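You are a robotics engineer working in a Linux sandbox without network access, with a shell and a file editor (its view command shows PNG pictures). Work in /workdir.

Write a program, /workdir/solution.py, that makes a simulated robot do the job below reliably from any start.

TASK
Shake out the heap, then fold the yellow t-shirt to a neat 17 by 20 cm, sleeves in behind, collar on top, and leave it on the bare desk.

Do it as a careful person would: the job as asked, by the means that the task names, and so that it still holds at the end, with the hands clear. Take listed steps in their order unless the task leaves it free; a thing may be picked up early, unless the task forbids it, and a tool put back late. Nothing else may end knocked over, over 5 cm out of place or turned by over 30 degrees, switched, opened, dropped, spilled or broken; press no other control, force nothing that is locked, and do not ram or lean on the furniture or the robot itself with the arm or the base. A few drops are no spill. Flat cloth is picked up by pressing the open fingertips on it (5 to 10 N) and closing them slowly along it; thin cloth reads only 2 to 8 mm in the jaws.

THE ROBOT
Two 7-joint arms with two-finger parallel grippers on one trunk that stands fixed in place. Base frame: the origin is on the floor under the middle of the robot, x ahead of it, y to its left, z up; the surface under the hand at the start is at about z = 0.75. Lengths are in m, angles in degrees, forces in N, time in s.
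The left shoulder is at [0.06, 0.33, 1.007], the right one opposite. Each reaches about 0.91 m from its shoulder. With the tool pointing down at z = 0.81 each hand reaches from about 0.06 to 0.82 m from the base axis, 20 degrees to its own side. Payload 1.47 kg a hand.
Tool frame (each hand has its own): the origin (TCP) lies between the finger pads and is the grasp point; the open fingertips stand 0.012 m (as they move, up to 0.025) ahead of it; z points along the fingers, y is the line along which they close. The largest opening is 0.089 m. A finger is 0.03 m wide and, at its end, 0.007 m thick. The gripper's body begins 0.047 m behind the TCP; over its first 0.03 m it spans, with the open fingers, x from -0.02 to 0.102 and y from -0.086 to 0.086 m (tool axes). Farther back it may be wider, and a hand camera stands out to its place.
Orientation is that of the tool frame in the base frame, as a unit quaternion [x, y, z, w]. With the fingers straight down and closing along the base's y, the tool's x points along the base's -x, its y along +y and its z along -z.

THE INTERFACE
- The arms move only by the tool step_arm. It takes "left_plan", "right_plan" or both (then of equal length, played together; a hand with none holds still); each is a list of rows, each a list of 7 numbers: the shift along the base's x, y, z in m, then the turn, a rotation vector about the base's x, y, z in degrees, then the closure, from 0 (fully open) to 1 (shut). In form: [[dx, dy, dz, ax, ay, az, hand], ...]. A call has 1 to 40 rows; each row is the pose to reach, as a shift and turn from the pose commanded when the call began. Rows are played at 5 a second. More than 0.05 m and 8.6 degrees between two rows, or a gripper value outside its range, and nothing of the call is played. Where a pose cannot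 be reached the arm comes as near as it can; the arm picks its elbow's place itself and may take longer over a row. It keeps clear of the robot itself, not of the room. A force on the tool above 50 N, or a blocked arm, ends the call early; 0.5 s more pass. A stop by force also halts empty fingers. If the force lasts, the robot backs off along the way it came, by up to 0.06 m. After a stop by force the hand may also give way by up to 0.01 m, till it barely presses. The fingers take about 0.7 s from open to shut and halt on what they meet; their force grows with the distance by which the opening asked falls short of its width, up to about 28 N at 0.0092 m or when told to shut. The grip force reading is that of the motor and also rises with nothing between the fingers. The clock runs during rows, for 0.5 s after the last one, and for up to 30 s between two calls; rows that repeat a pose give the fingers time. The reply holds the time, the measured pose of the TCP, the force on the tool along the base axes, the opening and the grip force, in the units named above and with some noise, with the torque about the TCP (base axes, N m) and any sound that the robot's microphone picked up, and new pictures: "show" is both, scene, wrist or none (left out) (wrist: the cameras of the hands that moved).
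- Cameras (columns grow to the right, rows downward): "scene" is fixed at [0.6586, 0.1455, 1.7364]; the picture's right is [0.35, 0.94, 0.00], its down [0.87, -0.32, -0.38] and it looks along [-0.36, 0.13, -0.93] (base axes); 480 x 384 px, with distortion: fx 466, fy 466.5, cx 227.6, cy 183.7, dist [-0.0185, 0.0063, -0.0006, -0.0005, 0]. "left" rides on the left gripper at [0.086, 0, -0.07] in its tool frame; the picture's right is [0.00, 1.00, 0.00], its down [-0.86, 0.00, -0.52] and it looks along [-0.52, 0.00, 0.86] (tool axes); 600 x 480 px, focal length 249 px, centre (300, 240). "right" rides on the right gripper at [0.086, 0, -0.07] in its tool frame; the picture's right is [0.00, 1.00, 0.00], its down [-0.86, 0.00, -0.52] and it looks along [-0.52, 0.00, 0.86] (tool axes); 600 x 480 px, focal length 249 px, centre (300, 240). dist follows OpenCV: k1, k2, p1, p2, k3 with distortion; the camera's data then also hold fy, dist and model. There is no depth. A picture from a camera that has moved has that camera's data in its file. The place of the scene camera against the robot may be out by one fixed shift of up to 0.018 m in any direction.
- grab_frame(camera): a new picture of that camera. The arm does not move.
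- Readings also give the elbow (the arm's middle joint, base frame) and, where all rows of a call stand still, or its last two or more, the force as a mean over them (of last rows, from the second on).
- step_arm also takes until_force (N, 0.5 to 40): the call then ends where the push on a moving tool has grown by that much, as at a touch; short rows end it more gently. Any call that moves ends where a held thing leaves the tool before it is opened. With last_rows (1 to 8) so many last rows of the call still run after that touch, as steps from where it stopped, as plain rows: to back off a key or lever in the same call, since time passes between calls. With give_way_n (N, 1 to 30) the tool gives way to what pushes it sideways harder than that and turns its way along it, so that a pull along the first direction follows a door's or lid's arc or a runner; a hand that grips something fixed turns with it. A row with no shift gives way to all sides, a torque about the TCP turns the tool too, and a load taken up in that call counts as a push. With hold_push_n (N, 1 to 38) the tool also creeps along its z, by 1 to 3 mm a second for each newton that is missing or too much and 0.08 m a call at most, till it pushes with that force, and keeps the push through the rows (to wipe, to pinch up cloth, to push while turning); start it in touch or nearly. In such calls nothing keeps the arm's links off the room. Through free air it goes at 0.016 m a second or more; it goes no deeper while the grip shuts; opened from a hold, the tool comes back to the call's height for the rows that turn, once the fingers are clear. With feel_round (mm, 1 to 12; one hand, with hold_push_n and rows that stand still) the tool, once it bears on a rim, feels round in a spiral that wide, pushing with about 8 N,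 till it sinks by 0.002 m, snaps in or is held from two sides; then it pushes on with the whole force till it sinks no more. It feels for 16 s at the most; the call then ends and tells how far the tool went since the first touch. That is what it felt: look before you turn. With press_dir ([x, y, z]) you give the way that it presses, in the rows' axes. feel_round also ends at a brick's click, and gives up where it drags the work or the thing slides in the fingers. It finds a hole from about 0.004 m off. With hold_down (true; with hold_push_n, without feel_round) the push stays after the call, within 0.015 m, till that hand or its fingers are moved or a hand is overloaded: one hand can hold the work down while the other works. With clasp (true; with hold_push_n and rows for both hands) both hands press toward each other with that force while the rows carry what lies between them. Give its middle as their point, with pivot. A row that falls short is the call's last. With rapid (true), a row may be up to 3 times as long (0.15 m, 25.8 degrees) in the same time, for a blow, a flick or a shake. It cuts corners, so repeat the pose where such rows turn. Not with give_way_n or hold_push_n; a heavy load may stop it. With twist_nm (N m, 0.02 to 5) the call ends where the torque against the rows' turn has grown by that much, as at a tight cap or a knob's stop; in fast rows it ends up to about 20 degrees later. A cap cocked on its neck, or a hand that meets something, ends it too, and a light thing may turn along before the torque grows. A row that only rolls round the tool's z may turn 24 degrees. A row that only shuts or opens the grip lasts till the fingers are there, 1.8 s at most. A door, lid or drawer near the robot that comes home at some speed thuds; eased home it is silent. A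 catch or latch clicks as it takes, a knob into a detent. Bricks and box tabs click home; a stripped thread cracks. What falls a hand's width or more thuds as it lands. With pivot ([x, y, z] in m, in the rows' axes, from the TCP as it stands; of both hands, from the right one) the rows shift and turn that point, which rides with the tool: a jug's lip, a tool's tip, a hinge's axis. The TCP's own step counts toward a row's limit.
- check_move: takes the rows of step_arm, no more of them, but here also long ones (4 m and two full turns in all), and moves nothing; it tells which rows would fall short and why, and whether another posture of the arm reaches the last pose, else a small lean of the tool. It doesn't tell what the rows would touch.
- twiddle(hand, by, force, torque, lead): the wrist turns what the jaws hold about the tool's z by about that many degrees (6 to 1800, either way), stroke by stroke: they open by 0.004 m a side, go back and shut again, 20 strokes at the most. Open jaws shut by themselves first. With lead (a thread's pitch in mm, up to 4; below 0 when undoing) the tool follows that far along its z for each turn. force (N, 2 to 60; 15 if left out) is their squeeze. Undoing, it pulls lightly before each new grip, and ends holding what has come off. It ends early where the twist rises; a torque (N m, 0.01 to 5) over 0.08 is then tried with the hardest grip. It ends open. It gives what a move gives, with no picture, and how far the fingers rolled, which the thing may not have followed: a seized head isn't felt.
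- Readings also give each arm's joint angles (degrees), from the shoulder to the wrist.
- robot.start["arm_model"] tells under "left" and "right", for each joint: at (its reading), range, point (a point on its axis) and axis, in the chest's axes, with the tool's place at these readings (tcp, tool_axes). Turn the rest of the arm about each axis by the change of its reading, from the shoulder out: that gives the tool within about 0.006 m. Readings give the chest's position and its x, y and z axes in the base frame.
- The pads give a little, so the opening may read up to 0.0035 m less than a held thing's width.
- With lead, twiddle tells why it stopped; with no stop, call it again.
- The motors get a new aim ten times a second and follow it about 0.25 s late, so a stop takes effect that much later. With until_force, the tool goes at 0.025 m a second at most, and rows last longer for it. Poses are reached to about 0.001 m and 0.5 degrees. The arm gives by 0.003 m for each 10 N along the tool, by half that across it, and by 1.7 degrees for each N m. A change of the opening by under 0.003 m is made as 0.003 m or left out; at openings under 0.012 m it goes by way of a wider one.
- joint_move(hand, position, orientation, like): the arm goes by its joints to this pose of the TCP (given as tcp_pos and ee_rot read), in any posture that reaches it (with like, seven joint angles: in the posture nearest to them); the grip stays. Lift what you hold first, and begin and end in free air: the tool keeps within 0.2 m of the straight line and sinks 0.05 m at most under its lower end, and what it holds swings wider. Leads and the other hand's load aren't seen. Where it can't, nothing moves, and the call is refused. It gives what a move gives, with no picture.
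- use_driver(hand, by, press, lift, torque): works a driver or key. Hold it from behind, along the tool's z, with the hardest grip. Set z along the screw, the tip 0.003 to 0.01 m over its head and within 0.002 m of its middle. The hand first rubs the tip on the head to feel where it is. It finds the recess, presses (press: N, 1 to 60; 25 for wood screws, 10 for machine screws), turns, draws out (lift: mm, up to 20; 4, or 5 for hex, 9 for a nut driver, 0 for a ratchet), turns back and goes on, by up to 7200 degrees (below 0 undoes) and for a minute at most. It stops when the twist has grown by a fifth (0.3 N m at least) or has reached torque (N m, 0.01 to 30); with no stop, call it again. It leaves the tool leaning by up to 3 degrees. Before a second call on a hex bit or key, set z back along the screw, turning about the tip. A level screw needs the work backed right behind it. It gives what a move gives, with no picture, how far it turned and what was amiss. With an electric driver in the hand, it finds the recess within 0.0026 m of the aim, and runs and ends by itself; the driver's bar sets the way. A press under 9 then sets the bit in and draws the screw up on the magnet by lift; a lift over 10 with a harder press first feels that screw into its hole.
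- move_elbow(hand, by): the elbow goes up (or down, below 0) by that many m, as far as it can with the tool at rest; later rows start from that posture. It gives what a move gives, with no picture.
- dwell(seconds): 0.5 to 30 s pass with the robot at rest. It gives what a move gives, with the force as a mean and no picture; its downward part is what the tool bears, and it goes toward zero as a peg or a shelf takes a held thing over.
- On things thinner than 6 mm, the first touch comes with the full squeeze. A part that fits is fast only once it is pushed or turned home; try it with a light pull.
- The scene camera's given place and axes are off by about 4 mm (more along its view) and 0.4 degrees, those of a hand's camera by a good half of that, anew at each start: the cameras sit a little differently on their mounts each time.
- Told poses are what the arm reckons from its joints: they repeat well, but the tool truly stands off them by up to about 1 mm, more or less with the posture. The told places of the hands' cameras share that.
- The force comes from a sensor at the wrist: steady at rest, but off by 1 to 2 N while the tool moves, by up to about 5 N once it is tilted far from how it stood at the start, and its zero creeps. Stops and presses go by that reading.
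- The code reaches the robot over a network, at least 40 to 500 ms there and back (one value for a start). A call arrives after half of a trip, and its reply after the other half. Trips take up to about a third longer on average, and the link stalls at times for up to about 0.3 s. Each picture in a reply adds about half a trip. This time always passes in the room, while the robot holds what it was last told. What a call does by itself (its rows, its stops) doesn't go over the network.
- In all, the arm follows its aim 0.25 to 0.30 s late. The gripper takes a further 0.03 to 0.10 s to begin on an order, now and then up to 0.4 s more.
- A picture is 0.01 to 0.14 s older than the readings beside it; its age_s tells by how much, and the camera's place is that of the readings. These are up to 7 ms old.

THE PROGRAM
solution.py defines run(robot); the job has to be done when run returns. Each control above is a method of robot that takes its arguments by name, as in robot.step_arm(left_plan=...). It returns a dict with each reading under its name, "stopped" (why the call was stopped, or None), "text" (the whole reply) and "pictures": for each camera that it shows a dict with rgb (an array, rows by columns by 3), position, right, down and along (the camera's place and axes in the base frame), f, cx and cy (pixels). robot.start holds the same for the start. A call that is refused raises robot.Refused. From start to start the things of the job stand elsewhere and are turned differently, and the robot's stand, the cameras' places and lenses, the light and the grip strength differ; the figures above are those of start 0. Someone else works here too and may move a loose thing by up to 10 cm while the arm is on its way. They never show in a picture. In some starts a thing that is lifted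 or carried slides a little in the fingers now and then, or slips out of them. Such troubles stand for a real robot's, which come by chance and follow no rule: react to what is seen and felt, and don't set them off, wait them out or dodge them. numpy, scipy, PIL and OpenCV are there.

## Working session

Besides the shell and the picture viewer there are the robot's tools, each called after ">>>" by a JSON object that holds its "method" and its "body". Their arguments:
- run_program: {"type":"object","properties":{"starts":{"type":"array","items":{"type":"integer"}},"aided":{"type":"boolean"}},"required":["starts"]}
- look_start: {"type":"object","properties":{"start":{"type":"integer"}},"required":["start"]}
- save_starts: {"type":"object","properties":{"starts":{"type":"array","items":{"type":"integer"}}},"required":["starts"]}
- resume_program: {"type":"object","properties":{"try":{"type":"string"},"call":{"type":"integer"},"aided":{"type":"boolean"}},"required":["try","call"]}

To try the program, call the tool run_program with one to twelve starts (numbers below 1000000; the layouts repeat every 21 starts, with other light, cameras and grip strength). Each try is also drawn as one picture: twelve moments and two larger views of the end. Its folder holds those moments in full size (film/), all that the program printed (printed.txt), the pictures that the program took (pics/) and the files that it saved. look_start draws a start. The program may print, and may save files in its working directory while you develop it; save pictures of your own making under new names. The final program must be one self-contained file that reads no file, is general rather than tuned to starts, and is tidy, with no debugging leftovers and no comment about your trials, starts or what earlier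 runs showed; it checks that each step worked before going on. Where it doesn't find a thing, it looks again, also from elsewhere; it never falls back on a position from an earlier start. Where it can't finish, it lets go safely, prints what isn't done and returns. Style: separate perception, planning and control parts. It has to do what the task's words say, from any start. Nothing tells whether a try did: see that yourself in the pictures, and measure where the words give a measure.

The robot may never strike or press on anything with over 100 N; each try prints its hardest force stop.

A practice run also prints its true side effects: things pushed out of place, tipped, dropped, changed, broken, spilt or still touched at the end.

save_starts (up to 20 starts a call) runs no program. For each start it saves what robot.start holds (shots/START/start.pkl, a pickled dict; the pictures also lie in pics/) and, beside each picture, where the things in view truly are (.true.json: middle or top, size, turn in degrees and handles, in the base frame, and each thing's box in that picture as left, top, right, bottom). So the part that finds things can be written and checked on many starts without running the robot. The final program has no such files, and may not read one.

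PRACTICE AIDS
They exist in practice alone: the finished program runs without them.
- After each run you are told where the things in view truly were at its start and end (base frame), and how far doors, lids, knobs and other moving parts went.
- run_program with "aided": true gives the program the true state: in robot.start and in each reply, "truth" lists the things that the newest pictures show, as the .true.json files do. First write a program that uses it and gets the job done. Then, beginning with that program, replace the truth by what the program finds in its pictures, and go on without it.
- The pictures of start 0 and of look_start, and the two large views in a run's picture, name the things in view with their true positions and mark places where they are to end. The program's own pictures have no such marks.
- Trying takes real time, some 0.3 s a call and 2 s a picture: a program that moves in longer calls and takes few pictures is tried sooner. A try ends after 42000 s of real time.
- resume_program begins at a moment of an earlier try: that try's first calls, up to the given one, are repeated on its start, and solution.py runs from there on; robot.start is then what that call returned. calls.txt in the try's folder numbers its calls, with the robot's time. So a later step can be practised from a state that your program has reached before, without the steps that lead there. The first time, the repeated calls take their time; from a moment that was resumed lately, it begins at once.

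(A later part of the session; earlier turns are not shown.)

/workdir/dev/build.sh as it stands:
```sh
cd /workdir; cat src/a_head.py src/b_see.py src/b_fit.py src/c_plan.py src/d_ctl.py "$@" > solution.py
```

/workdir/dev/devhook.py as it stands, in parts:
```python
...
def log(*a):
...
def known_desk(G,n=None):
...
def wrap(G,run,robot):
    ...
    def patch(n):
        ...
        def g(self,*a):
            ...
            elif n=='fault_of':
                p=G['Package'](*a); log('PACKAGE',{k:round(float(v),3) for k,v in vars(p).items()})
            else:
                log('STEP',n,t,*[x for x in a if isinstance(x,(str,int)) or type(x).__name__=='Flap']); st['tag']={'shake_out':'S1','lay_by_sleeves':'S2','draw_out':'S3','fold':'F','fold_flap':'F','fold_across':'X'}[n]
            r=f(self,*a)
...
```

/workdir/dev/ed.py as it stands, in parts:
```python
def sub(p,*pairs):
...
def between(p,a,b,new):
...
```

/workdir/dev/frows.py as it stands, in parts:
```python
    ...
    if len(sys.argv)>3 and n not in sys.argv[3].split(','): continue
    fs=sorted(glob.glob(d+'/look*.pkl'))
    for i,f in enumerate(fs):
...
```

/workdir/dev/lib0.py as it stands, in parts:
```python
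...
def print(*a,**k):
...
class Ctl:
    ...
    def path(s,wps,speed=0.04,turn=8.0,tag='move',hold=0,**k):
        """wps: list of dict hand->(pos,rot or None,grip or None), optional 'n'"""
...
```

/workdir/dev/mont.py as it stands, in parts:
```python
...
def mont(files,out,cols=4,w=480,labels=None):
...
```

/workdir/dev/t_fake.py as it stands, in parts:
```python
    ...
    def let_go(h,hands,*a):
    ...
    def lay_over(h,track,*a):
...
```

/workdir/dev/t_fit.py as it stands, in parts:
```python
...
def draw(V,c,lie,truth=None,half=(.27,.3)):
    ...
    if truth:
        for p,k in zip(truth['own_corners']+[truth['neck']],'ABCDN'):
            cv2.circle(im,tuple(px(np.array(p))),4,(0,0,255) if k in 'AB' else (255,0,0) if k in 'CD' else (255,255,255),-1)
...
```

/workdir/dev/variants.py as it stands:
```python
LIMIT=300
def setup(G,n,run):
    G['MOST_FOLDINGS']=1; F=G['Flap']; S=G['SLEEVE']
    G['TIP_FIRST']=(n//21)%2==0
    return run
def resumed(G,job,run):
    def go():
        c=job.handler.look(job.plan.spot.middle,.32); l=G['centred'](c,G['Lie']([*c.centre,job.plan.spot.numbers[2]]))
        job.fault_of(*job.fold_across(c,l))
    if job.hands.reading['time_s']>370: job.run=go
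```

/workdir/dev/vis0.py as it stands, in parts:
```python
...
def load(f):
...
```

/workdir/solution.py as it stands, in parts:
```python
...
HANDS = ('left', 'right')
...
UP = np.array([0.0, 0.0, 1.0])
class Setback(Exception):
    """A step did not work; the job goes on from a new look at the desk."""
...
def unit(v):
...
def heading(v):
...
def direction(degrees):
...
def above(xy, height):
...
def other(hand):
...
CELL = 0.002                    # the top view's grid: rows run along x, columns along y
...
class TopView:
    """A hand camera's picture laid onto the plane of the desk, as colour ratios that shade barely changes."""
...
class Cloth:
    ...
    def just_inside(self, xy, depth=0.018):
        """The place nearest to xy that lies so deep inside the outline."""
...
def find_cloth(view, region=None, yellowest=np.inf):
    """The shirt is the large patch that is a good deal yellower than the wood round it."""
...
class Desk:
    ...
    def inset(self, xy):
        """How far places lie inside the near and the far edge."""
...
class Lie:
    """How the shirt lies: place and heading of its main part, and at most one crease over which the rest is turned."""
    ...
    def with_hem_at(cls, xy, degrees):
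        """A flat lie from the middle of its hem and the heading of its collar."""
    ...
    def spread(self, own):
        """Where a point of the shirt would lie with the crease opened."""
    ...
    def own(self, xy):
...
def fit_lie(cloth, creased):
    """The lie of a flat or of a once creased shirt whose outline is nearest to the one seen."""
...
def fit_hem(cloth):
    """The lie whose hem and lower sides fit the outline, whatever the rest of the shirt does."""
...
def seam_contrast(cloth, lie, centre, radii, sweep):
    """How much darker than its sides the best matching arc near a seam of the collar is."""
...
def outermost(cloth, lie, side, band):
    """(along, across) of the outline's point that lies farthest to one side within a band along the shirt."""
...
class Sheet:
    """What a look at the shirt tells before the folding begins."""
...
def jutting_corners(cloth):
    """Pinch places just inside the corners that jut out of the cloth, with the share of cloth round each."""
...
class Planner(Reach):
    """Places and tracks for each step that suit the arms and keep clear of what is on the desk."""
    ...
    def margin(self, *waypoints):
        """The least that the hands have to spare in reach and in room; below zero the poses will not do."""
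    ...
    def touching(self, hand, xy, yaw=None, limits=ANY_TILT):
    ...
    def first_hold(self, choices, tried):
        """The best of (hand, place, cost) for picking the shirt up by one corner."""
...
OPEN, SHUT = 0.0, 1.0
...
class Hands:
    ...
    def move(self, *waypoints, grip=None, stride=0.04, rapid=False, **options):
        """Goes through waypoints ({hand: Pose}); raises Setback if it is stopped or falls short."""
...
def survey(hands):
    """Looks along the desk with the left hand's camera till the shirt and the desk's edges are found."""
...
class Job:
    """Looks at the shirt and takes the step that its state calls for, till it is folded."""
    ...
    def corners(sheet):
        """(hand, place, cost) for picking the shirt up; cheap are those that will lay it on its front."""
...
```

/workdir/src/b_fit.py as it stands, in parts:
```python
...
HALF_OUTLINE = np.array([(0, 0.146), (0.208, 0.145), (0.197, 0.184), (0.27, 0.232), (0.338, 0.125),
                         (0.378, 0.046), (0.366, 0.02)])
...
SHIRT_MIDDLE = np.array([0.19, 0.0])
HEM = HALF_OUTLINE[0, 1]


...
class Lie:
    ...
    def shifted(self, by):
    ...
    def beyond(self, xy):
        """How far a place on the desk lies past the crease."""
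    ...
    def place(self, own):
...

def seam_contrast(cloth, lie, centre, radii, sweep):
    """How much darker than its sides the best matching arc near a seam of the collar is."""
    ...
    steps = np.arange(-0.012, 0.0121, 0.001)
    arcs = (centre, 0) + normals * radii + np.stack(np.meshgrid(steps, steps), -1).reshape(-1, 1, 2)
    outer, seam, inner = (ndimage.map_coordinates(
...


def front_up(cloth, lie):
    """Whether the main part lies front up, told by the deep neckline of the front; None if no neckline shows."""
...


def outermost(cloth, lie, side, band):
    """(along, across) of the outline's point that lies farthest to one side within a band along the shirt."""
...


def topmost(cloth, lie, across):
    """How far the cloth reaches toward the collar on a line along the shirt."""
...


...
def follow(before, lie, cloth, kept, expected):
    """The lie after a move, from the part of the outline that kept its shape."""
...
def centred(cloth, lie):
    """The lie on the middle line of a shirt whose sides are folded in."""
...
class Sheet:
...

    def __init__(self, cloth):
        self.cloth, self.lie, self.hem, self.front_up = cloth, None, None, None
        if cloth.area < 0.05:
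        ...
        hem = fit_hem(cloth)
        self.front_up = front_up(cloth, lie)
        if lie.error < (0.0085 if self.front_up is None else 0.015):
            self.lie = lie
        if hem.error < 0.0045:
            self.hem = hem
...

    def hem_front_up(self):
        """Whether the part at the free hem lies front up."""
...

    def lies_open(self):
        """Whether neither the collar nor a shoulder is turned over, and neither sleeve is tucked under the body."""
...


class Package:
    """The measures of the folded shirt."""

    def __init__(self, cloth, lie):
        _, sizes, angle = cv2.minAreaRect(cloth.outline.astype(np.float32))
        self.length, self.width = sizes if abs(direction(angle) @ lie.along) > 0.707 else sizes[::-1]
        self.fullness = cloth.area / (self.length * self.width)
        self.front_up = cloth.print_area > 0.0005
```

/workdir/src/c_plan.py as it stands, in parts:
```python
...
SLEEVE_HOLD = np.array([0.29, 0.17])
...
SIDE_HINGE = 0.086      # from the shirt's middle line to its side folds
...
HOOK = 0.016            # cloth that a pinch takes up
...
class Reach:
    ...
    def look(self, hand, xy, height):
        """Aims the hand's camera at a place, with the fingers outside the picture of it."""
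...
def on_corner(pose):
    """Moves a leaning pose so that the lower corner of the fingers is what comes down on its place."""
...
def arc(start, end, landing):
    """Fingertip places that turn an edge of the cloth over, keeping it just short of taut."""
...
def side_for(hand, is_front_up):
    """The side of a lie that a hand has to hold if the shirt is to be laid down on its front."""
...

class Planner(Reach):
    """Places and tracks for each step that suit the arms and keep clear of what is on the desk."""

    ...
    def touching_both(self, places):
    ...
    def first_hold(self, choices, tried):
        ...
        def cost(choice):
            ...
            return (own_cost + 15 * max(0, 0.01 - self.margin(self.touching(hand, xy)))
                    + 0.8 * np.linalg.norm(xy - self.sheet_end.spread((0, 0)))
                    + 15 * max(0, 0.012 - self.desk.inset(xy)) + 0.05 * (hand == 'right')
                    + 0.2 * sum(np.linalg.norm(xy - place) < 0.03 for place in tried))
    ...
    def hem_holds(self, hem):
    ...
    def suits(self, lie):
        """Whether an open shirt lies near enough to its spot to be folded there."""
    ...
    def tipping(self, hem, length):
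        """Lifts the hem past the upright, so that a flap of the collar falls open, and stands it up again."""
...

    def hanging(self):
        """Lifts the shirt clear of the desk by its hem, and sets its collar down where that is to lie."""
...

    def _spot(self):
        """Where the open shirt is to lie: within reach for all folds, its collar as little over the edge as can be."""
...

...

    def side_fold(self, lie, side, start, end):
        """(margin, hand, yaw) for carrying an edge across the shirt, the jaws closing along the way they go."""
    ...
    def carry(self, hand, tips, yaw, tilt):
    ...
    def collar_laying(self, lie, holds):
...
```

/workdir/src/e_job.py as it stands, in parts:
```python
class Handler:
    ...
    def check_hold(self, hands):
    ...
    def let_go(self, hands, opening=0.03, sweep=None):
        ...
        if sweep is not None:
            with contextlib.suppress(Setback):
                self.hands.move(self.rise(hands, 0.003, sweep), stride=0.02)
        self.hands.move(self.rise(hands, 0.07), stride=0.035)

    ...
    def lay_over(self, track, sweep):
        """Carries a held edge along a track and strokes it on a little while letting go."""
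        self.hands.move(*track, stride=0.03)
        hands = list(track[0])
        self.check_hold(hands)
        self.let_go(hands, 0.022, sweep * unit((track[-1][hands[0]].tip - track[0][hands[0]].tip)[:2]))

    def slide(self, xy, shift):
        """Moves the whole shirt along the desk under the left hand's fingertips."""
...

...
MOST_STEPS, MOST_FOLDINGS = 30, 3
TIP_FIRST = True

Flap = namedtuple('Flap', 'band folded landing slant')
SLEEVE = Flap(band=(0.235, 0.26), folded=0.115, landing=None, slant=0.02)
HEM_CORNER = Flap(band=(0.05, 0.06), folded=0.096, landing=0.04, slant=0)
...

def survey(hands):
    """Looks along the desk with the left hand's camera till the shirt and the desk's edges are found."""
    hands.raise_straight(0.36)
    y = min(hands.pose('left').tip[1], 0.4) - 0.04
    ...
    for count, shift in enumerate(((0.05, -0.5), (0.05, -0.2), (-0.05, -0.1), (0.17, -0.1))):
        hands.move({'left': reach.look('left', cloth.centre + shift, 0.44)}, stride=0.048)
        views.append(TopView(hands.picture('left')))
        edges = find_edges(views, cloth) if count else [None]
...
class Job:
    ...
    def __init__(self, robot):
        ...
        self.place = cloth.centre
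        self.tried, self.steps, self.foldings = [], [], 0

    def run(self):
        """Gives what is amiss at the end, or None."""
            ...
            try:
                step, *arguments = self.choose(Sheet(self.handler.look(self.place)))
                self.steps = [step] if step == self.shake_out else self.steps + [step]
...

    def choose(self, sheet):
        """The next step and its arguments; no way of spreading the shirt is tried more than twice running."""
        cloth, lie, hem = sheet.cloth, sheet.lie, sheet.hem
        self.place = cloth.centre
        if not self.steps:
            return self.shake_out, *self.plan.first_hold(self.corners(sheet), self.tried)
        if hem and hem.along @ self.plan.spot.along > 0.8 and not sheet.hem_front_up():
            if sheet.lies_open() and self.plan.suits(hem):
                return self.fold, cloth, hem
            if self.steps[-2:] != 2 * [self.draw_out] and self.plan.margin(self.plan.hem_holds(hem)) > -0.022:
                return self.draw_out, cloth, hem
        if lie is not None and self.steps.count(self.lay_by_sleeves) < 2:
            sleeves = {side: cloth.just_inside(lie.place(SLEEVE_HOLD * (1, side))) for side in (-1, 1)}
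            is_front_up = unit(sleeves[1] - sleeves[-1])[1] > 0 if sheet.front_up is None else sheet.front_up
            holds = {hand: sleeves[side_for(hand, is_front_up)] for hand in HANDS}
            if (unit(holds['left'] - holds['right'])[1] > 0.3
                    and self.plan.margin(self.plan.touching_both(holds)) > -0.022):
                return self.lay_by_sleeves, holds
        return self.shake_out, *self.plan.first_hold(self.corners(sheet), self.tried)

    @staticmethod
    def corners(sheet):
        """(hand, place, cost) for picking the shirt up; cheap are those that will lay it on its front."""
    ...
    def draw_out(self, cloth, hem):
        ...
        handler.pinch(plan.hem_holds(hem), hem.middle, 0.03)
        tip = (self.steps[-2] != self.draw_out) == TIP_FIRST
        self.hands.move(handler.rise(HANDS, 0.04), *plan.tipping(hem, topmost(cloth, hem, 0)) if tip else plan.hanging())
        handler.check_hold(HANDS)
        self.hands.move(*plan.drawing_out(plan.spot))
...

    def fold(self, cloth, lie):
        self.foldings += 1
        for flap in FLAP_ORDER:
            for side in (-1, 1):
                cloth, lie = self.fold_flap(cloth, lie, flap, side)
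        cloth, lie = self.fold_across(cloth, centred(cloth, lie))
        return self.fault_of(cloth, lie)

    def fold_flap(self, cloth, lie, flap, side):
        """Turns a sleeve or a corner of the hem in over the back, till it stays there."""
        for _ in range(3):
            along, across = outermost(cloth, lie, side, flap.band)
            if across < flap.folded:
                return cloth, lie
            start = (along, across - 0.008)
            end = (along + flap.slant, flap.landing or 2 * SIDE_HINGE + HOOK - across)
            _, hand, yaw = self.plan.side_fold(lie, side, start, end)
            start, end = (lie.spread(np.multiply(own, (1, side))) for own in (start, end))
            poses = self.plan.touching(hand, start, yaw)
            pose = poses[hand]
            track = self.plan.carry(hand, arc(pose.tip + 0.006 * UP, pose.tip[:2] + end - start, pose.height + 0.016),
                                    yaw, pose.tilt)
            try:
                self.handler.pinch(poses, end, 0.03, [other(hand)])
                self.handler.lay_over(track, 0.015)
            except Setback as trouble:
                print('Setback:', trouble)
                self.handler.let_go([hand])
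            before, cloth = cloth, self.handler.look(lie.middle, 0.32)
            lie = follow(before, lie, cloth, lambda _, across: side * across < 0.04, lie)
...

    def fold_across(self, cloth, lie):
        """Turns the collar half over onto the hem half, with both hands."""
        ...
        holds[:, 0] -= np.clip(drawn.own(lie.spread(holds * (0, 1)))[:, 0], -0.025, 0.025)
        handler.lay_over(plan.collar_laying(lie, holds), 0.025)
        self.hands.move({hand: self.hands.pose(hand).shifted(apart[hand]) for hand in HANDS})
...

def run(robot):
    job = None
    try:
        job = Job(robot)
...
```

View /workdir/dev/m1.png

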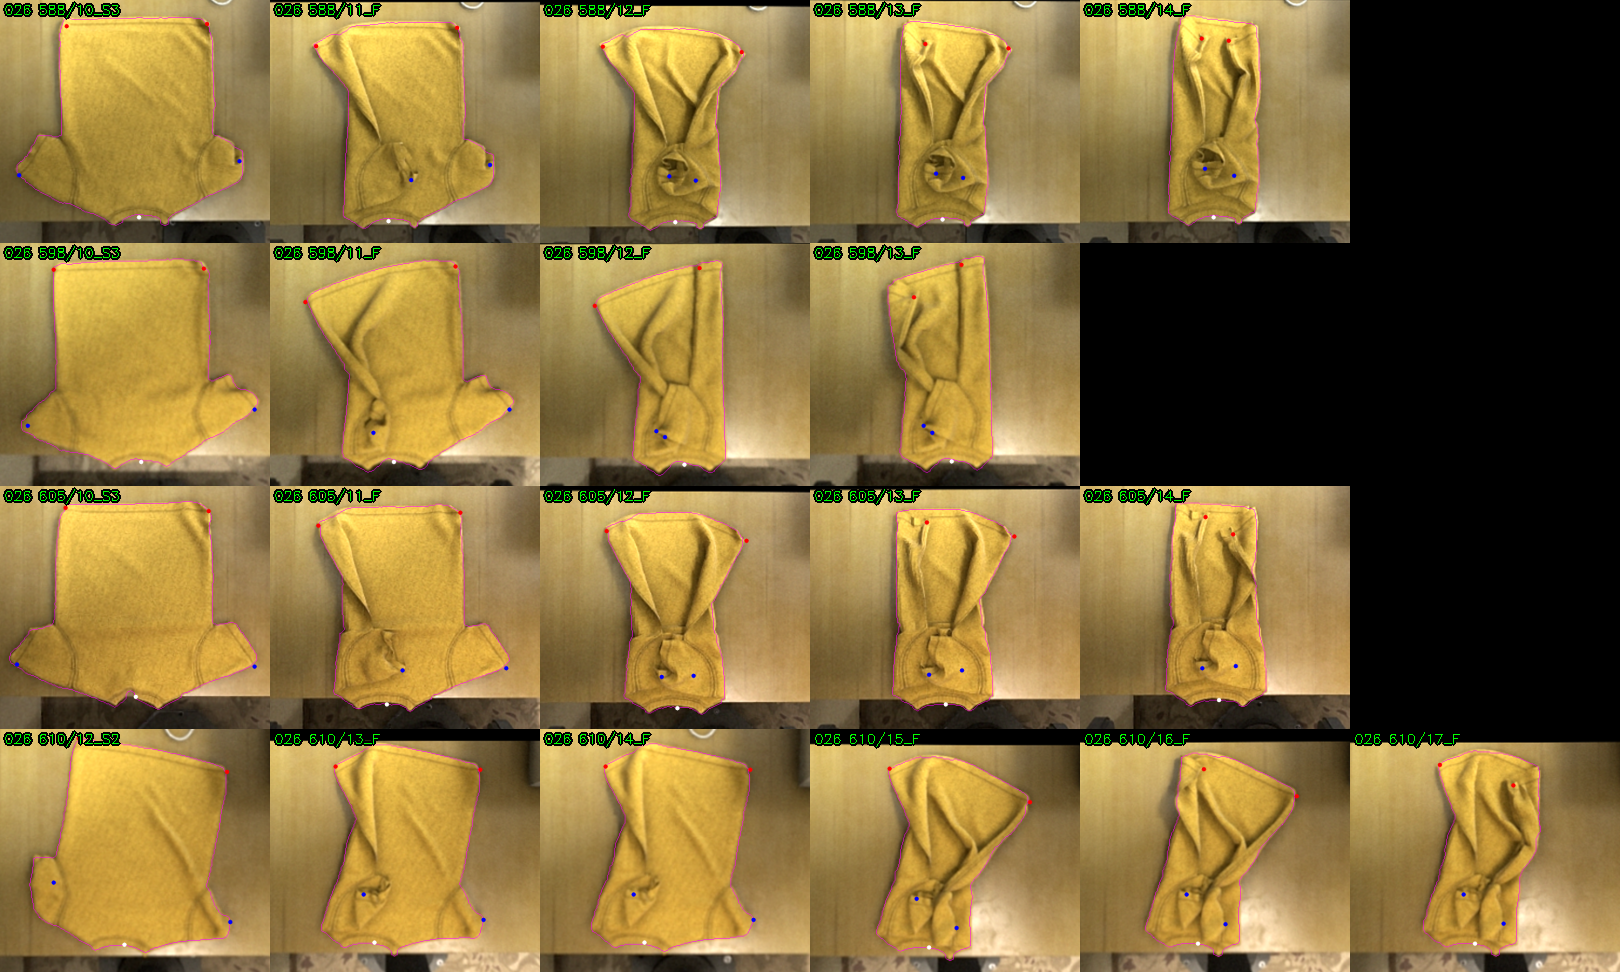

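```bash
cd /workdir; cat > dev/t_heap.py <<'E'
import sys,glob,pickle; sys.path[:0]=['.','dev']
from t_fit import *
import solution as S,devhook
ims=[];L=[]
for d in sorted(glob.glob('runs/026*')):
    n=int(d.split('start')[1]); D=devhook.known_desk(vars(S),n); P=S.Planner(D)
    f=sorted(glob.glob(d+'/look*survey.pkl'))[-1]; pic,T,_=pickle.load(open(f,'rb')); V=S.TopView(pic); c=S.find_cloth(V,D.surround)
    name=lambda xy:min((np.linalg.norm(np.array(p[:2])-xy),k) for p,k in zip(T['own_corners']+[T['neck']],'ABCDN'))
    h,xy=P.first_hold(S.Job.corners(S.Sheet(c)),[])
    print(n,n%21,h[0]+name(xy)[1],*['%s%.0f s%.2f m%.0f d%.2f'%(name(xy)[1],name(xy)[0]*100,sh,1e3*P.margin(P.touching('left',xy)),np.linalg.norm(xy-P.sheet_end.spread((0,0)))) for xy,sh in S.jutting_corners(c)[:5]],sep=' | ')
    im=draw(V,c,None,T,(.15,.15)); im=cv2.resize(im,None,fx=2,fy=2,interpolation=cv2.INTER_CUBIC)
    px=lambda p: tuple(np.round(np.array(im.shape[:2])/2-(np.array(p[:2])-c.centre)/CELL*4).astype(int)[::-1])
    for p,k in zip(T['own_corners'],'ABCD'): cv2.putText(im,k,px(p),0,.9,(255,255,255),2)
    cv2.circle(im,px(xy),12,(0,255,0),3)
    ims.append(im); L.append(d[-3:])
mont(ims[::3],'dev/m1.png',4,315,L[::3])
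E
python3 dev/t_heap.py
```

```text
588 | 0 | lC | C2 s0.23 m88 d0.28 | N2 s0.29 m-37 d0.37 | D0 s0.32 m-198 d0.37 | A3 s0.33 m86 d0.23 | D5 s0.34 m-103 d0.34
591 | 3 | lC | C2 s0.25 m78 d0.21 | N2 s0.30 m50 d0.31 | D0 s0.30 m-64 d0.36 | A2 s0.32 m49 d0.24 | D4 s0.35 m-16 d0.34
595 | 7 | lC | C2 s0.25 m105 d0.27 | N2 s0.31 m-1 d0.34 | D0 s0.32 m-120 d0.33 | A2 s0.33 m116 d0.19 | D4 s0.35 m-17 d0.30
598 | 10 | lC | C1 s0.23 m57 d0.24 | N2 s0.30 m33 d0.33 | D0 s0.31 m5 d0.36 | A3 s0.34 m103 d0.22 | D4 s0.35 m32 d0.33
601 | 13 | lC | C1 s0.23 m133 d0.23 | N1 s0.29 m51 d0.32 | D0 s0.30 m-184 d0.37 | A3 s0.31 m52 d0.24 | D4 s0.35 m-142 d0.34
605 | 17 | lC | C1 s0.25 m80 d0.32 | N1 s0.30 m10 d0.41 | D0 s0.31 m-141 d0.42 | A3 s0.33 m115 d0.28 | D4 s0.34 m-32 d0.38
610 | 1 | lC | C2 s0.23 m81 d0.28 | D1 s0.29 m-343 d0.40 | A2 s0.29 m40 d0.26 | N2 s0.31 m-62 d0.37 | D5 s0.35 m-262 d0.37
614 | 5 | lC | C2 s0.22 m62 d0.31 | N2 s0.30 m-105 d0.40 | D0 s0.31 m-214 d0.40 | A3 s0.33 m70 d0.26 | D4 s0.36 m-110 d0.37
617 | 8 | lC | C2 s0.20 m49 d0.30 | N2 s0.29 m-125 d0.39 | D0 s0.31 m-311 d0.44 | A2 s0.33 m26 d0.30 | B5 s0.35 m44 d0.29
620 | 11 | lC | C2 s0.23 m106 d0.28 | N2 s0.29 m14 d0.36 | D1 s0.30 m-50 d0.36 | A2 s0.32 m126 d0.22 | D4 s0.35 m21 d0.33
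623 | 14 | lC | C2 s0.25 m111 d0.26 | N2 s0.31 m4 d0.33 | D1 s0.31 m-161 d0.33 | D5 s0.34 m-60 d0.30 | A3 s0.34 m77 d0.19
627 | 18 | lA | C2 s0.27 m91 d0.28 | N2 s0.30 m11 d0.36 | D1 s0.30 m-128 d0.34 | A2 s0.31 m90 d0.21 | D5 s0.34 m-21 d0.31
```

View /workdir/dev/m1.png

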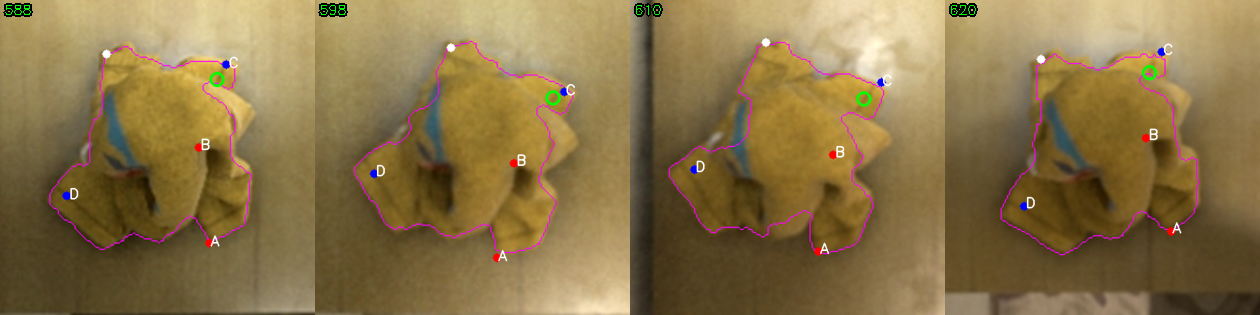

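```bash
cd /workdir; grep -B1 'TEXT' runs/026_start591/log.txt runs/026_start620/log.txt | cut -c18-330; cat > dev/x2.py <<'E'
import sys,glob,pickle; sys.path[:0]=['.','dev']
from solution import *
for s in '617/10 627/08 601/09 601/10 601/11 610/10 610/11 610/12 614/12 614/13 601/06 623/10 627/14 623/07 601/08'.split():
    n,k=s.split('/'); pic,T,_=pickle.load(open(glob.glob(f'runs/026_start{n}/look{k}*')[0],'rb')); c=find_cloth(TopView(pic))
    a,b,h=fit_lie(c,False),fit_lie(c,True),fit_hem(c)
    print(s,'a%.0f'%(c.area*1e3),*['%.1f@%.0f'%(l.error*1e3,heading(-l.along)) for l in (a,b,h)],'sleeves',[round(outermost(c,h,sd,(.2,.4))[1],3) if h.error<.008 else 0 for sd in (-1,1)])
E
python3 dev/x2.py | sed 's/np.float64//g'
```

```text
/log.txt-#7 [12] t=14.8 __init__/survey/move l:[0.6074, 0.0893, 1.2135] F[0.0, 0.5, 0.0] w0.0889 g0.1 q[19, 40, 30, 20, -28, 112, 28]
/log.txt:   TEXT ['left hand out of reach, approached as far as the arm can: row 9 (row 9: the arm is stretched; short by 0.009 m and 1.0 degrees)']

/log.txt-#74 [2109] t=150.8 lay_by_sleeves/pinch/move r:[0.5607, 0.3864, 0.7796] F[0.0, 0.3, 2.1] w0.0348 g0.6 q[54, 90, 2, 24, -4, 15, 1]
/log.txt:   TEXT ['right hand out of reach, approached as far as the arm can: row 3 (row 3: the arm is stretched; short by 0.012 m and 0.0 degrees)']
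/log.txt-#75 [2219] t=156.5 run/lay_by_sleeves/pinch l:[0.3648, 0.6323, 0.7805] F[-0.3, -1.8, 6.7] w0.0241 g0.6 q[-50, 12, 5, 137, -2, 31, 1] r:[0.5612, 0.3864, 0.7798] F[0.3, 0.2, 2.6] w0.0229 g1.1 q[54, 91, 2, 23, -3, 16, 1]
/log.txt:   TEXT ['right hand out of reach, approached as far as the arm can: row 1 (row 1: the arm is stretched; short by 0.0 m and 0.0 degrees)']
617/10 a99 18.3@1 13.0@1 5.2@1 sleeves [(0.178), (0.19)]
627/08 a101 17.4@-2 9.9@9 5.3@0 sleeves [(0.178), (0.18)]
601/09 a105 18.0@6 6.9@7 2.6@7 sleeves [(0.218), (0.211)]
601/10 a110 11.4@-2 9.3@-1 2.3@-1 sleeves [(0.215), (0.227)]
601/11 a104 17.8@-2 11.3@-11 1.2@-2 sleeves [(0.178), (0.179)]
610/10 a105 15.1@-0 8.7@-9 3.1@-0 sleeves [(0.188), (0.186)]
610/11 a105 14.1@3 8.3@7 3.8@2 sleeves [(0.192), (0.192)]
610/12 a111 13.7@-10 10.5@-11 2.3@-10 sleeves [(0.183), (0.197)]
614/12 a100 19.4@-0 13.5@-1 2.9@1 sleeves [(0.181), (0.193)]
614/13 a101 18.6@-4 13.1@-3 2.6@-1 sleeves [(0.169), (0.209)]
601/06 a108 14.3@0 11.0@0 2.3@3 sleeves [(0.226), (0.218)]
623/10 a61 79.8@-81 6.6@-84 25.2@-177 sleeves [0, 0]
627/14 a61 74.2@150 9.8@150 14.7@-178 sleeves [0, 0]
623/07 a57 81.2@-180 13.0@132 17.7@-33 sleeves [0, 0]
601/08 a68 68.5@63 5.0@127 19.5@-22 sleeves [0, 0]
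```

```bash
cd /workdir; cat > dev/t_pack.py <<'E'
import sys,glob,pickle,re; sys.path[:0]=['.','dev']
from solution import *
for d in sorted(sum([glob.glob(f'runs/{r}*') for r in sys.argv[1:]],[])):
    t=open(d+'/log.txt').read()
    for m in re.finditer(r'LOOK (\d+) \S+ call \d+\n(?:(?:#|NOTE|   TEXT).*\n)*PACKAGE',t):
        pic,T,n=pickle.load(open(glob.glob(d+'/look%02d*'%int(m[1]))[0],'rb')); c=find_cloth(TopView(pic,.012)); l=Lie([*c.centre,np.pi]); o=l.own(c.outline)
        end=o[:,0].min(); mid=(o[:,1].min()+o[:,1].max())/2; out=[]
        for sw in (55,70,80):
            out.append(max(seam_contrast(c,Lie.with_hem_at(l.spread((end+off+.378,mid)),heading(-l.along)),.378,(.065,.056),sw) for off in (0,.022)))
        print(d[5:],m[1],'neck z',T and T['neck'][2],np.round(out,3))
E
python3 dev/t_pack.py 019 02
```

```text
020_start536 7 neck z 0.752 [ 0.074 -0.004 -0.011]
021_start536 5 neck z 0.779 [-0.032 -0.033 -0.035]
023_start536 5 neck z 0.759 [0.058 0.05  0.033]
024_start536 4 neck z 0.764 [0.057 0.046 0.033]
026_start588 17 neck z 0.789 [-0.029 -0.044 -0.047]
026_start598 16 neck z 0.765 [0.056 0.052 0.055]
026_start605 17 neck z 0.787 [ 0.004 -0.038 -0.046]
026_start610 19 neck z 0.792 [-0.016 -0.018 -0.031]
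```

```bash
cd /workdir; cat > /tmp/e1.py <<'E'
from ed import *
F,P,J='src/b_fit.py','src/c_plan.py','src/e_job.py'
between(F,"def front_up(cloth, lie):","def outermost(",'''def neckline_shows(cloth, lie):
    """Whether the deep neckline of the shirt's front is to be seen."""
    return seam_contrast(cloth, lie, (0.065, 0.056), 55) > 0.025


def front_up(cloth, lie, trust_back):
    """Whether the main part lies front up, told by the neckline; that of the back is the less certain sign."""
    turned = bool(lie.beyond(lie.spread((0.345, 0))) > 0)
    if neckline_shows(cloth, lie):
        return not turned
    if trust_back and seam_contrast(cloth, lie, (0.026, 0.06), 35) > 0.03:
        return turned
    return None


''')
sub(F,"def seam_contrast(cloth, lie, centre, radii, sweep):","def seam_contrast(cloth, lie, radii, sweep):","arcs = (centre, 0) +","arcs = (COLLAR, 0) +",
"HEM = HALF_OUTLINE[0, 1]\n","HEM, COLLAR = HALF_OUTLINE[0, 1], HALF_OUTLINE[:, 0].max()\n",
"    def __init__(self, cloth):\n        self.cloth, self.lie","    def __init__(self, cloth, trust_back):\n        self.cloth, self.lie","self.front_up = front_up(cloth, lie)","self.front_up = front_up(cloth, lie, trust_back)","hem.error < 0.0045","hem.error < 0.0065",
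"def topmost(",'''def hem_corner(cloth, lie, side):
    own = lie.own(cloth.outline) * (1, side)
    return own[np.argmax(own[:, 1] - 0.6 * own[:, 0])]


def topmost(''')
between(F,"    def lies_open(self):","class Package",'''    def sleeves_out(self):
        return min(outermost(self.cloth, self.hem, side, (0.18, 0.4))[1] for side in (-1, 1)) > 0.18

    def lies_open(self):
        """Whether neither the collar nor a shoulder is turned over, and neither sleeve is tucked under the body."""
        tops = [topmost(self.cloth, self.hem, side * across) - least for side in (-1, 1)
                for across, least in ((0, 0.35), (0.045, 0.358), (0.1, 0.333))]
        return self.cloth.area > 0.105 and self.sleeves_out() and min(tops) > 0


''')
s=open(F).read(); s=s[:s.index("class Package")]+'''class Package:
    """The measures of the folded shirt; its lie begins at the end where the collar is."""

    def __init__(self, cloth, lie):
        middle, sizes, angle = cv2.minAreaRect(cloth.outline.astype(np.float32))
        quarters = round((heading(lie.along) - angle) / 90)
        self.length, self.width = sizes[::-1] if quarters % 2 else sizes
        along = direction(angle + 90 * quarters)
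        self.cloth, self.lie = cloth, Lie.with_hem_at(middle - along * self.length / 2, heading(along))
        self.fullness = cloth.area / (self.length * self.width)
        tops = [Lie.with_hem_at(self.lie.spread((COLLAR + short, 0)), heading(-along)) for short in (0, 0.02, 0.04)]
        self.collar_on_top = any(neckline_shows(cloth, top) for top in tops)
'''; open(F,'w').write(s)
between(P,"    def hanging(self):","    def _spot(self):","")
sub(P,"                    + 0.8 * np.linalg.norm(xy - self.sheet_end.spread((0, 0)))\n","                    + 0.5 * np.linalg.norm(xy - self.sheet_end.spread((0, 0))) + 0.8 * xy[0]\n",
"class Planner(Reach):",'''def sleeve_fold(cloth, lie, side):
    """Where to take a sleeve and where to lay it, as (along, outward); None if it lies folded in."""
    along, across = outermost(cloth, lie, side, (0.235, 0.26))
    if across < SIDE_HINGE + 0.028:
        return None
    return (along, across - 0.008), (along + 0.02, 2 * SIDE_HINGE + HOOK - across)


def hem_fold(cloth, lie, side):
    """The same for a lower side; its corner, which the sleeve has drawn up, is laid back on the hem."""
    drawn_up, jut = hem_corner(cloth, lie, side)
    along, across = outermost(cloth, lie, side, max(0.05, drawn_up + 0.025) + np.array([0, 0.01]))
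    flares = jut > max(SIDE_HINGE, outermost(cloth, lie, side, drawn_up + np.array([0.07, 0.08]))[1] + 0.015)
    if not flares and across < SIDE_HINGE + 0.018:
        return None
    return (along, across - 0.008), (along - max(0, drawn_up - 0.005), 2 * SIDE_HINGE + HOOK - (HEM if flares else across))


class Planner(Reach):''')
s=open(P).read()+'''
    def stroking(self, lie):
        """Runs the left hand's open fingers low over the folded shirt and off its collar end."""
        return [{'left': on_corner(self.pose('left', above(lie.spread((along, 0)), height), heading(-lie.along)))}
                for along, height in ((0.13, 0.06), (0.11, 0.02), (0.05, 0.01), (-0.035, 0.003), (-0.04, 0.06))]
'''; open(P,'w').write(s)
sub(J,"TIP_FIRST = True\n","","""        tip = (self.steps[-2] != self.draw_out) == TIP_FIRST
        self.hands.move(handler.rise(HANDS, 0.04), *plan.tipping(hem, topmost(cloth, hem, 0)) if tip else plan.hanging())
""","""        self.hands.move(handler.rise(HANDS, 0.04), *plan.tipping(hem, topmost(cloth, hem, 0)))
""","""        self.hands.move(*track, stride=0.03)
        hands = list(track[0])
        self.check_hold(hands)
""","""        hands = list(track[0])
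        with contextlib.suppress(Setback):
            self.hands.move(*track, stride=0.03)
""","    def slide(self, xy, shift):",'''    def stroke(self, track):
        self.travel(track[0], OPEN)
        self.hands.move(*track[1:], stride=0.02)

    def slide(self, xy, shift):''',
"Sheet(self.handler.look(self.place)))","Sheet(self.handler.look(self.place), not self.sided))",
"        self.tried, self.steps, self.foldings = [], [], 0\n","        self.tried, self.steps, self.foldings = [], [], 0\n        self.sided = False      # whether the last holds were chosen so as to lay the shirt on its front\n",
"""        hands.move({'left': reach.look('left', cloth.centre + shift, 0.44)}, stride=0.048)
""","""        with contextlib.suppress(Setback):
            hands.move({'left': reach.look('left', cloth.centre + shift, 0.44)}, stride=0.048)
""")
between(J,"\nFlap = namedtuple","\n\ndef survey","")
between(J,"    def choose(self, sheet):","    @staticmethod",'''    def choose(self, sheet):
        """The next step and its arguments; no way of spreading the shirt is tried more than twice running."""
        cloth, lie, hem = sheet.cloth, sheet.lie, sheet.hem
        self.place = cloth.centre
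        self.sided = sheet.front_up is not None
        if self.steps and hem and hem.along @ self.plan.spot.along > 0.8 and not sheet.hem_front_up():
            if sheet.lies_open() and self.plan.suits(hem):
                return self.fold, cloth, hem
            tries = 2 if sheet.sleeves_out() else 1
            if self.steps[-tries:] != tries * [self.draw_out] and self.plan.margin(self.plan.hem_holds(hem)) > -0.022:
                return self.draw_out, cloth, hem
            lie = lie or hem
        if self.steps and lie and self.steps.count(self.lay_by_sleeves) < 3:
            sleeves = {side: cloth.just_inside(lie.place(SLEEVE_HOLD * (1, side))) for side in (-1, 1)}
            is_front_up = unit(sleeves[1] - sleeves[-1])[1] > 0 if sheet.front_up is None else sheet.front_up
            holds = {hand: sleeves[side_for(hand, is_front_up)] for hand in HANDS}
            if (unit(holds['left'] - holds['right'])[1] > 0.3
                    and self.plan.margin(self.plan.touching_both(holds)) > -0.022):
                return self.lay_by_sleeves, holds
        return self.shake_out, *self.plan.first_hold(self.corners(sheet), self.tried)

''')
between(J,"    def fold(self, cloth, lie):","    def fold_across(",'''    def fold(self, cloth, lie):
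        self.foldings += 1
        return self.finish(self.fold_across(*self.fold_sides(cloth, lie)))

    def fold_sides(self, cloth, lie):
        """Turns the sleeves and then the lower sides in over the back, till all four stay there."""
        for _ in range(9):
            flaps = ((side, flap(cloth, lie, side)) for flap in (sleeve_fold, hem_fold) for side in (-1, 1))
            side, way = next(((side, way) for side, way in flaps if way), (None, None))
            if way is None:
                return cloth, centred(cloth, lie)
            cloth, lie = self.fold_flap(cloth, lie, side, *way)
        raise Setback('a side of the shirt does not stay folded')

    def fold_flap(self, cloth, lie, side, start, end):
        _, hand, yaw = self.plan.side_fold(lie, side, start, end)
        start, end = (lie.spread(np.multiply(own, (1, side))) for own in (start, end))
        pose = self.plan.touching(hand, start, yaw)[hand]
        tips = arc(pose.tip + 0.006 * UP, pose.tip[:2] + end - start, pose.height + 0.016)
        try:
            self.handler.pinch({hand: pose}, end, 0.03, [other(hand)])
            self.handler.lay_over(self.plan.carry(hand, tips, yaw, pose.tilt), 0.015)
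        except Setback as trouble:
            print('Setback:', trouble)
            self.handler.let_go([hand])
        after = self.handler.look(lie.middle, 0.32)
        return after, follow(cloth, lie, after, lambda _, across: side * across < 0, lie)

''')
between(J,"        handler.lay_over(plan.collar_laying(lie, holds), 0.025)","\n\ndef run(robot):",'''        handler.lay_over(plan.collar_laying(lie, holds), 0.045)
        self.hands.move({hand: self.hands.pose(hand).shifted(apart[hand]) for hand in HANDS})
        self.place = lie.spread((0.08, 0))
        return lie

    def finish(self, lie):
        """Looks at the folded shirt and strokes a curled collar flat; gives what is amiss, or None."""
        for strokes_left in (2, 1, 0):
            package = Package(self.handler.look(self.place, 0.3, 0.012), lie)
            if package.collar_on_top or not strokes_left:
                break
            self.handler.stroke(self.plan.stroking(package.lie))
        return self.fault_of(package)

    def fault_of(self, package):
        desk, outline = self.plan.desk, package.cloth.outline
        print(f'Folded to {100 * package.width:.1f} by {100 * package.length:.1f} cm.')
        if max(abs(package.width - WIDTH), abs(package.length - LENGTH)) > TOLERANCE or package.fullness < 0.85:
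            return 'the folded shirt is not a neat 17 by 20 cm'
        if not package.collar_on_top:
            return 'the collar does not lie flat on top'
        if desk.inset(outline).min() < 0 or desk.bareness(outline).min() < 0:
            return 'the folded shirt is not on the bare desk'
        return None
''')
sub('dev/devhook.py',"p=G['Package'](*a); log('PACKAGE',{k:round(float(v),3) for k,v in vars(p).items()})","log('PACKAGE',*['%s=%.3f'%(k[:4],v) for k,v in vars(a[0]).items() if k not in ('cloth','lie')])",
"if isinstance(x,(str,int)) or type(x).__name__=='Flap'])","if isinstance(x,(str,int))],*[np.round(x,3) for x in a if type(x)==tuple])")
open('dev/variants.py','w').write('''LIMIT=300
def setup(G,n,run):
    G['MOST_FOLDINGS']=1
    return run
def resumed(G,job,run):
    def go():
        job.place=job.handler.look(job.plan.spot.middle,.32).centre
        return job.finish(job.plan.spot)
    job.run=go
''')
sub('dev/t_heap.py',"S.Sheet(c)","S.Sheet(c,True)")
E
PYTHONPATH=dev python3 /tmp/e1.py; sh dev/build.sh src/e_job.py dev/wrap.py; python3 dev/t_heap.py | cut -c1-14 | tr '\n' ' '; timeout 500 python3 dev/t_fake.py 5 10 2>&1 | cut -c1-250; cat > dev/t_pack.py <<'E'
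import sys,glob,pickle,re; sys.path[:0]=['.','dev']
from solution import *
for d in sorted(sum([glob.glob(f'runs/{r}*') for r in sys.argv[1:]],[])):
    t=open(d+'/log.txt').read()
    for m in re.finditer(r'LOOK (\d+) \S+ call \d+\n(?:(?:#|NOTE|   TEXT).*\n)*PACKAGE',t):
        pic,T,n=pickle.load(open(glob.glob(d+'/look%02d*'%int(m[1]))[0],'rb')); c=find_cloth(TopView(pic,.012)); p=Package(c,Lie([*c.centre,np.pi]))
        print(d[5:],m[1],'neck z',T and T['neck'][2],np.round([p.width,p.length,p.fullness],3),p.collar_on_top,round(heading(-p.lie.along)))
E
python3 dev/t_pack.py 02; cat > dev/t_flap.py <<'E'
import sys,glob,pickle,re; sys.path[:0]=['.','dev']
from solution import *
for d in sorted(sum([glob.glob(f'runs/{r}*') for r in sys.argv[1:]],[])):
    fs=sorted(glob.glob(d+'/look*.pkl')); ld=lambda f:find_cloth(TopView(pickle.load(open(f,'rb'))[0])); t=open(d+'/log.txt').read()
    for i,f in enumerate(fs):
        if not f.endswith('_F.pkl'): continue
        if not fs[i-1].endswith('_F.pkl'): c=ld(fs[i-1]); l=l0=fit_hem(c); print(d)
        side=int(re.findall(r'STEP fold_flap \S+ (?:Flap\(.*\) )?(-?1)',t[:t.index('LOOK %d '%(i+1))])[-1])
        a=ld(f); l=follow(c,l,a,lambda _,x:side*x<0,l); c=a
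        print('  ',i+1,side,np.round((l0.own(l.middle)-SHIRT_MIDDLE)*1e3),'%.0fdeg e%.1f'%(np.degrees(l.numbers[2]-l0.numbers[2]),l.error*1e3),*[w and np.round(np.ravel(w)*1e3).astype(int) for w in (F(c,l,s) for F in (sleeve_fold,hem_fold) for s in (-1,1))])
E
python3 dev/t_flap.py 025 026
```

```text
588 | 0 | lA | 591 | 3 | lA | 595 | 7 | lA | 598 | 10 | lA  601 | 13 | lA  605 | 17 | lA  610 | 1 | lA | 614 | 5 | lA | 617 | 8 | lC | 620 | 11 | lA  623 | 14 | lA  627 | 18 | lA  shake_out lay_by_sleeves draw_out fold fold_flap fold_flap fold_flap fold_flap fold_across 
shake_out lay_by_sleeves draw_out fold fold_flap fold_flap fold_flap fold_flap fold_across 
Folded to 17.0 by 19.6 cm.
Not done: the collar does not lie flat on top.
5 sim 262 cpu 9 []
Folded to 17.2 by 19.8 cm.
Not done: the collar does not lie flat on top.
10 sim 256 cpu 9 []
020_start536 7 neck z 0.752 [0.202 0.207 0.854] True -5
021_start536 5 neck z 0.779 [0.201 0.198 0.858] False -2
023_start536 5 neck z 0.759 [0.207 0.189 0.877] True 2
024_start536 4 neck z 0.764 [0.194 0.186 0.882] True 0
026_start588 17 neck z 0.789 [0.167 0.182 0.89 ] False -4
026_start598 16 neck z 0.765 [0.189 0.199 0.872] True -2
026_start605 17 neck z 0.787 [0.178 0.189 0.908] False -5
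026_start610 19 neck z 0.792 [0.191 0.197 0.828] False 6
runs/025_start536
   3 -1 [ 4. -4.] -0deg e1.5 None [258 198 278 -18] [ 90 112  31  42] [ 59 139  59  41]
   4 1 [8. 3.] -0deg e2.7 None None [ 86 111  31  42] [90 95 31 42]
   5 -1 [8. 2.] 1deg e2.0 None None None [84 96 31 42]
   6 1 [8. 3.] -0deg e1.7 None None None None
runs/026_start588
   11 -1 [-0.  1.] -0deg e0.9 None [249 186 269  -6] [ 66 116  31  42] [ 51 133  43  47]
   12 1 [2. 1.] -1deg e1.7 None None [ 65 113  33  42] [ 65 117  31  42]
   13 -1 [1. 2.] -1deg e0.9 None None None [ 76 110  31  42]
   14 1 [0. 3.] -2deg e2.3 None None None None
runs/026_start598
   11 -1 [ 4. -2.] 1deg e2.0 None [259 219 279 -39] [ 86 127  33  42] [ 55 133  39  47]
   12 1 [3. 0.] 2deg e0.9 None None [ 84 127  33  42] None
   13 -1 [ 3. -1.] 3deg e1.8 None None None None
runs/026_start605
   11 -1 [1. 0.] 0deg e1.2 None [258 200 278 -20] [ 54 112  31  42] [ 59 133  49  47]
   12 1 [2. 3.] 1deg e1.3 None None [ 54 111  31  42] [ 80 115  31  42]
   13 -1 [2. 4.] 1deg e0.8 None None None [ 81 114  31  42]
   14 1 [1. 5.] 0deg e1.9 None None None None
runs/026_start610
   13 -1 [1. 1.] -0deg e1.5 None [259 154 279  26] [ 84 108  31  42] [ 56 137  50  43]
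   14 -1 [0. 2.] -0deg e1.6 None [259 153 279  27] [ 86 109  31  42] [ 55 136  46  44]
   15 1 [4. 8.] 0deg e4.7 None None [ 81 108  31  42] [ 89 127  37  42]
   16 -1 [5. 7.] 1deg e1.0 None None None [ 84 126  33  42]
   17 1 [2. 1.] 4deg e5.5 None None [71 89 30 42] None
```

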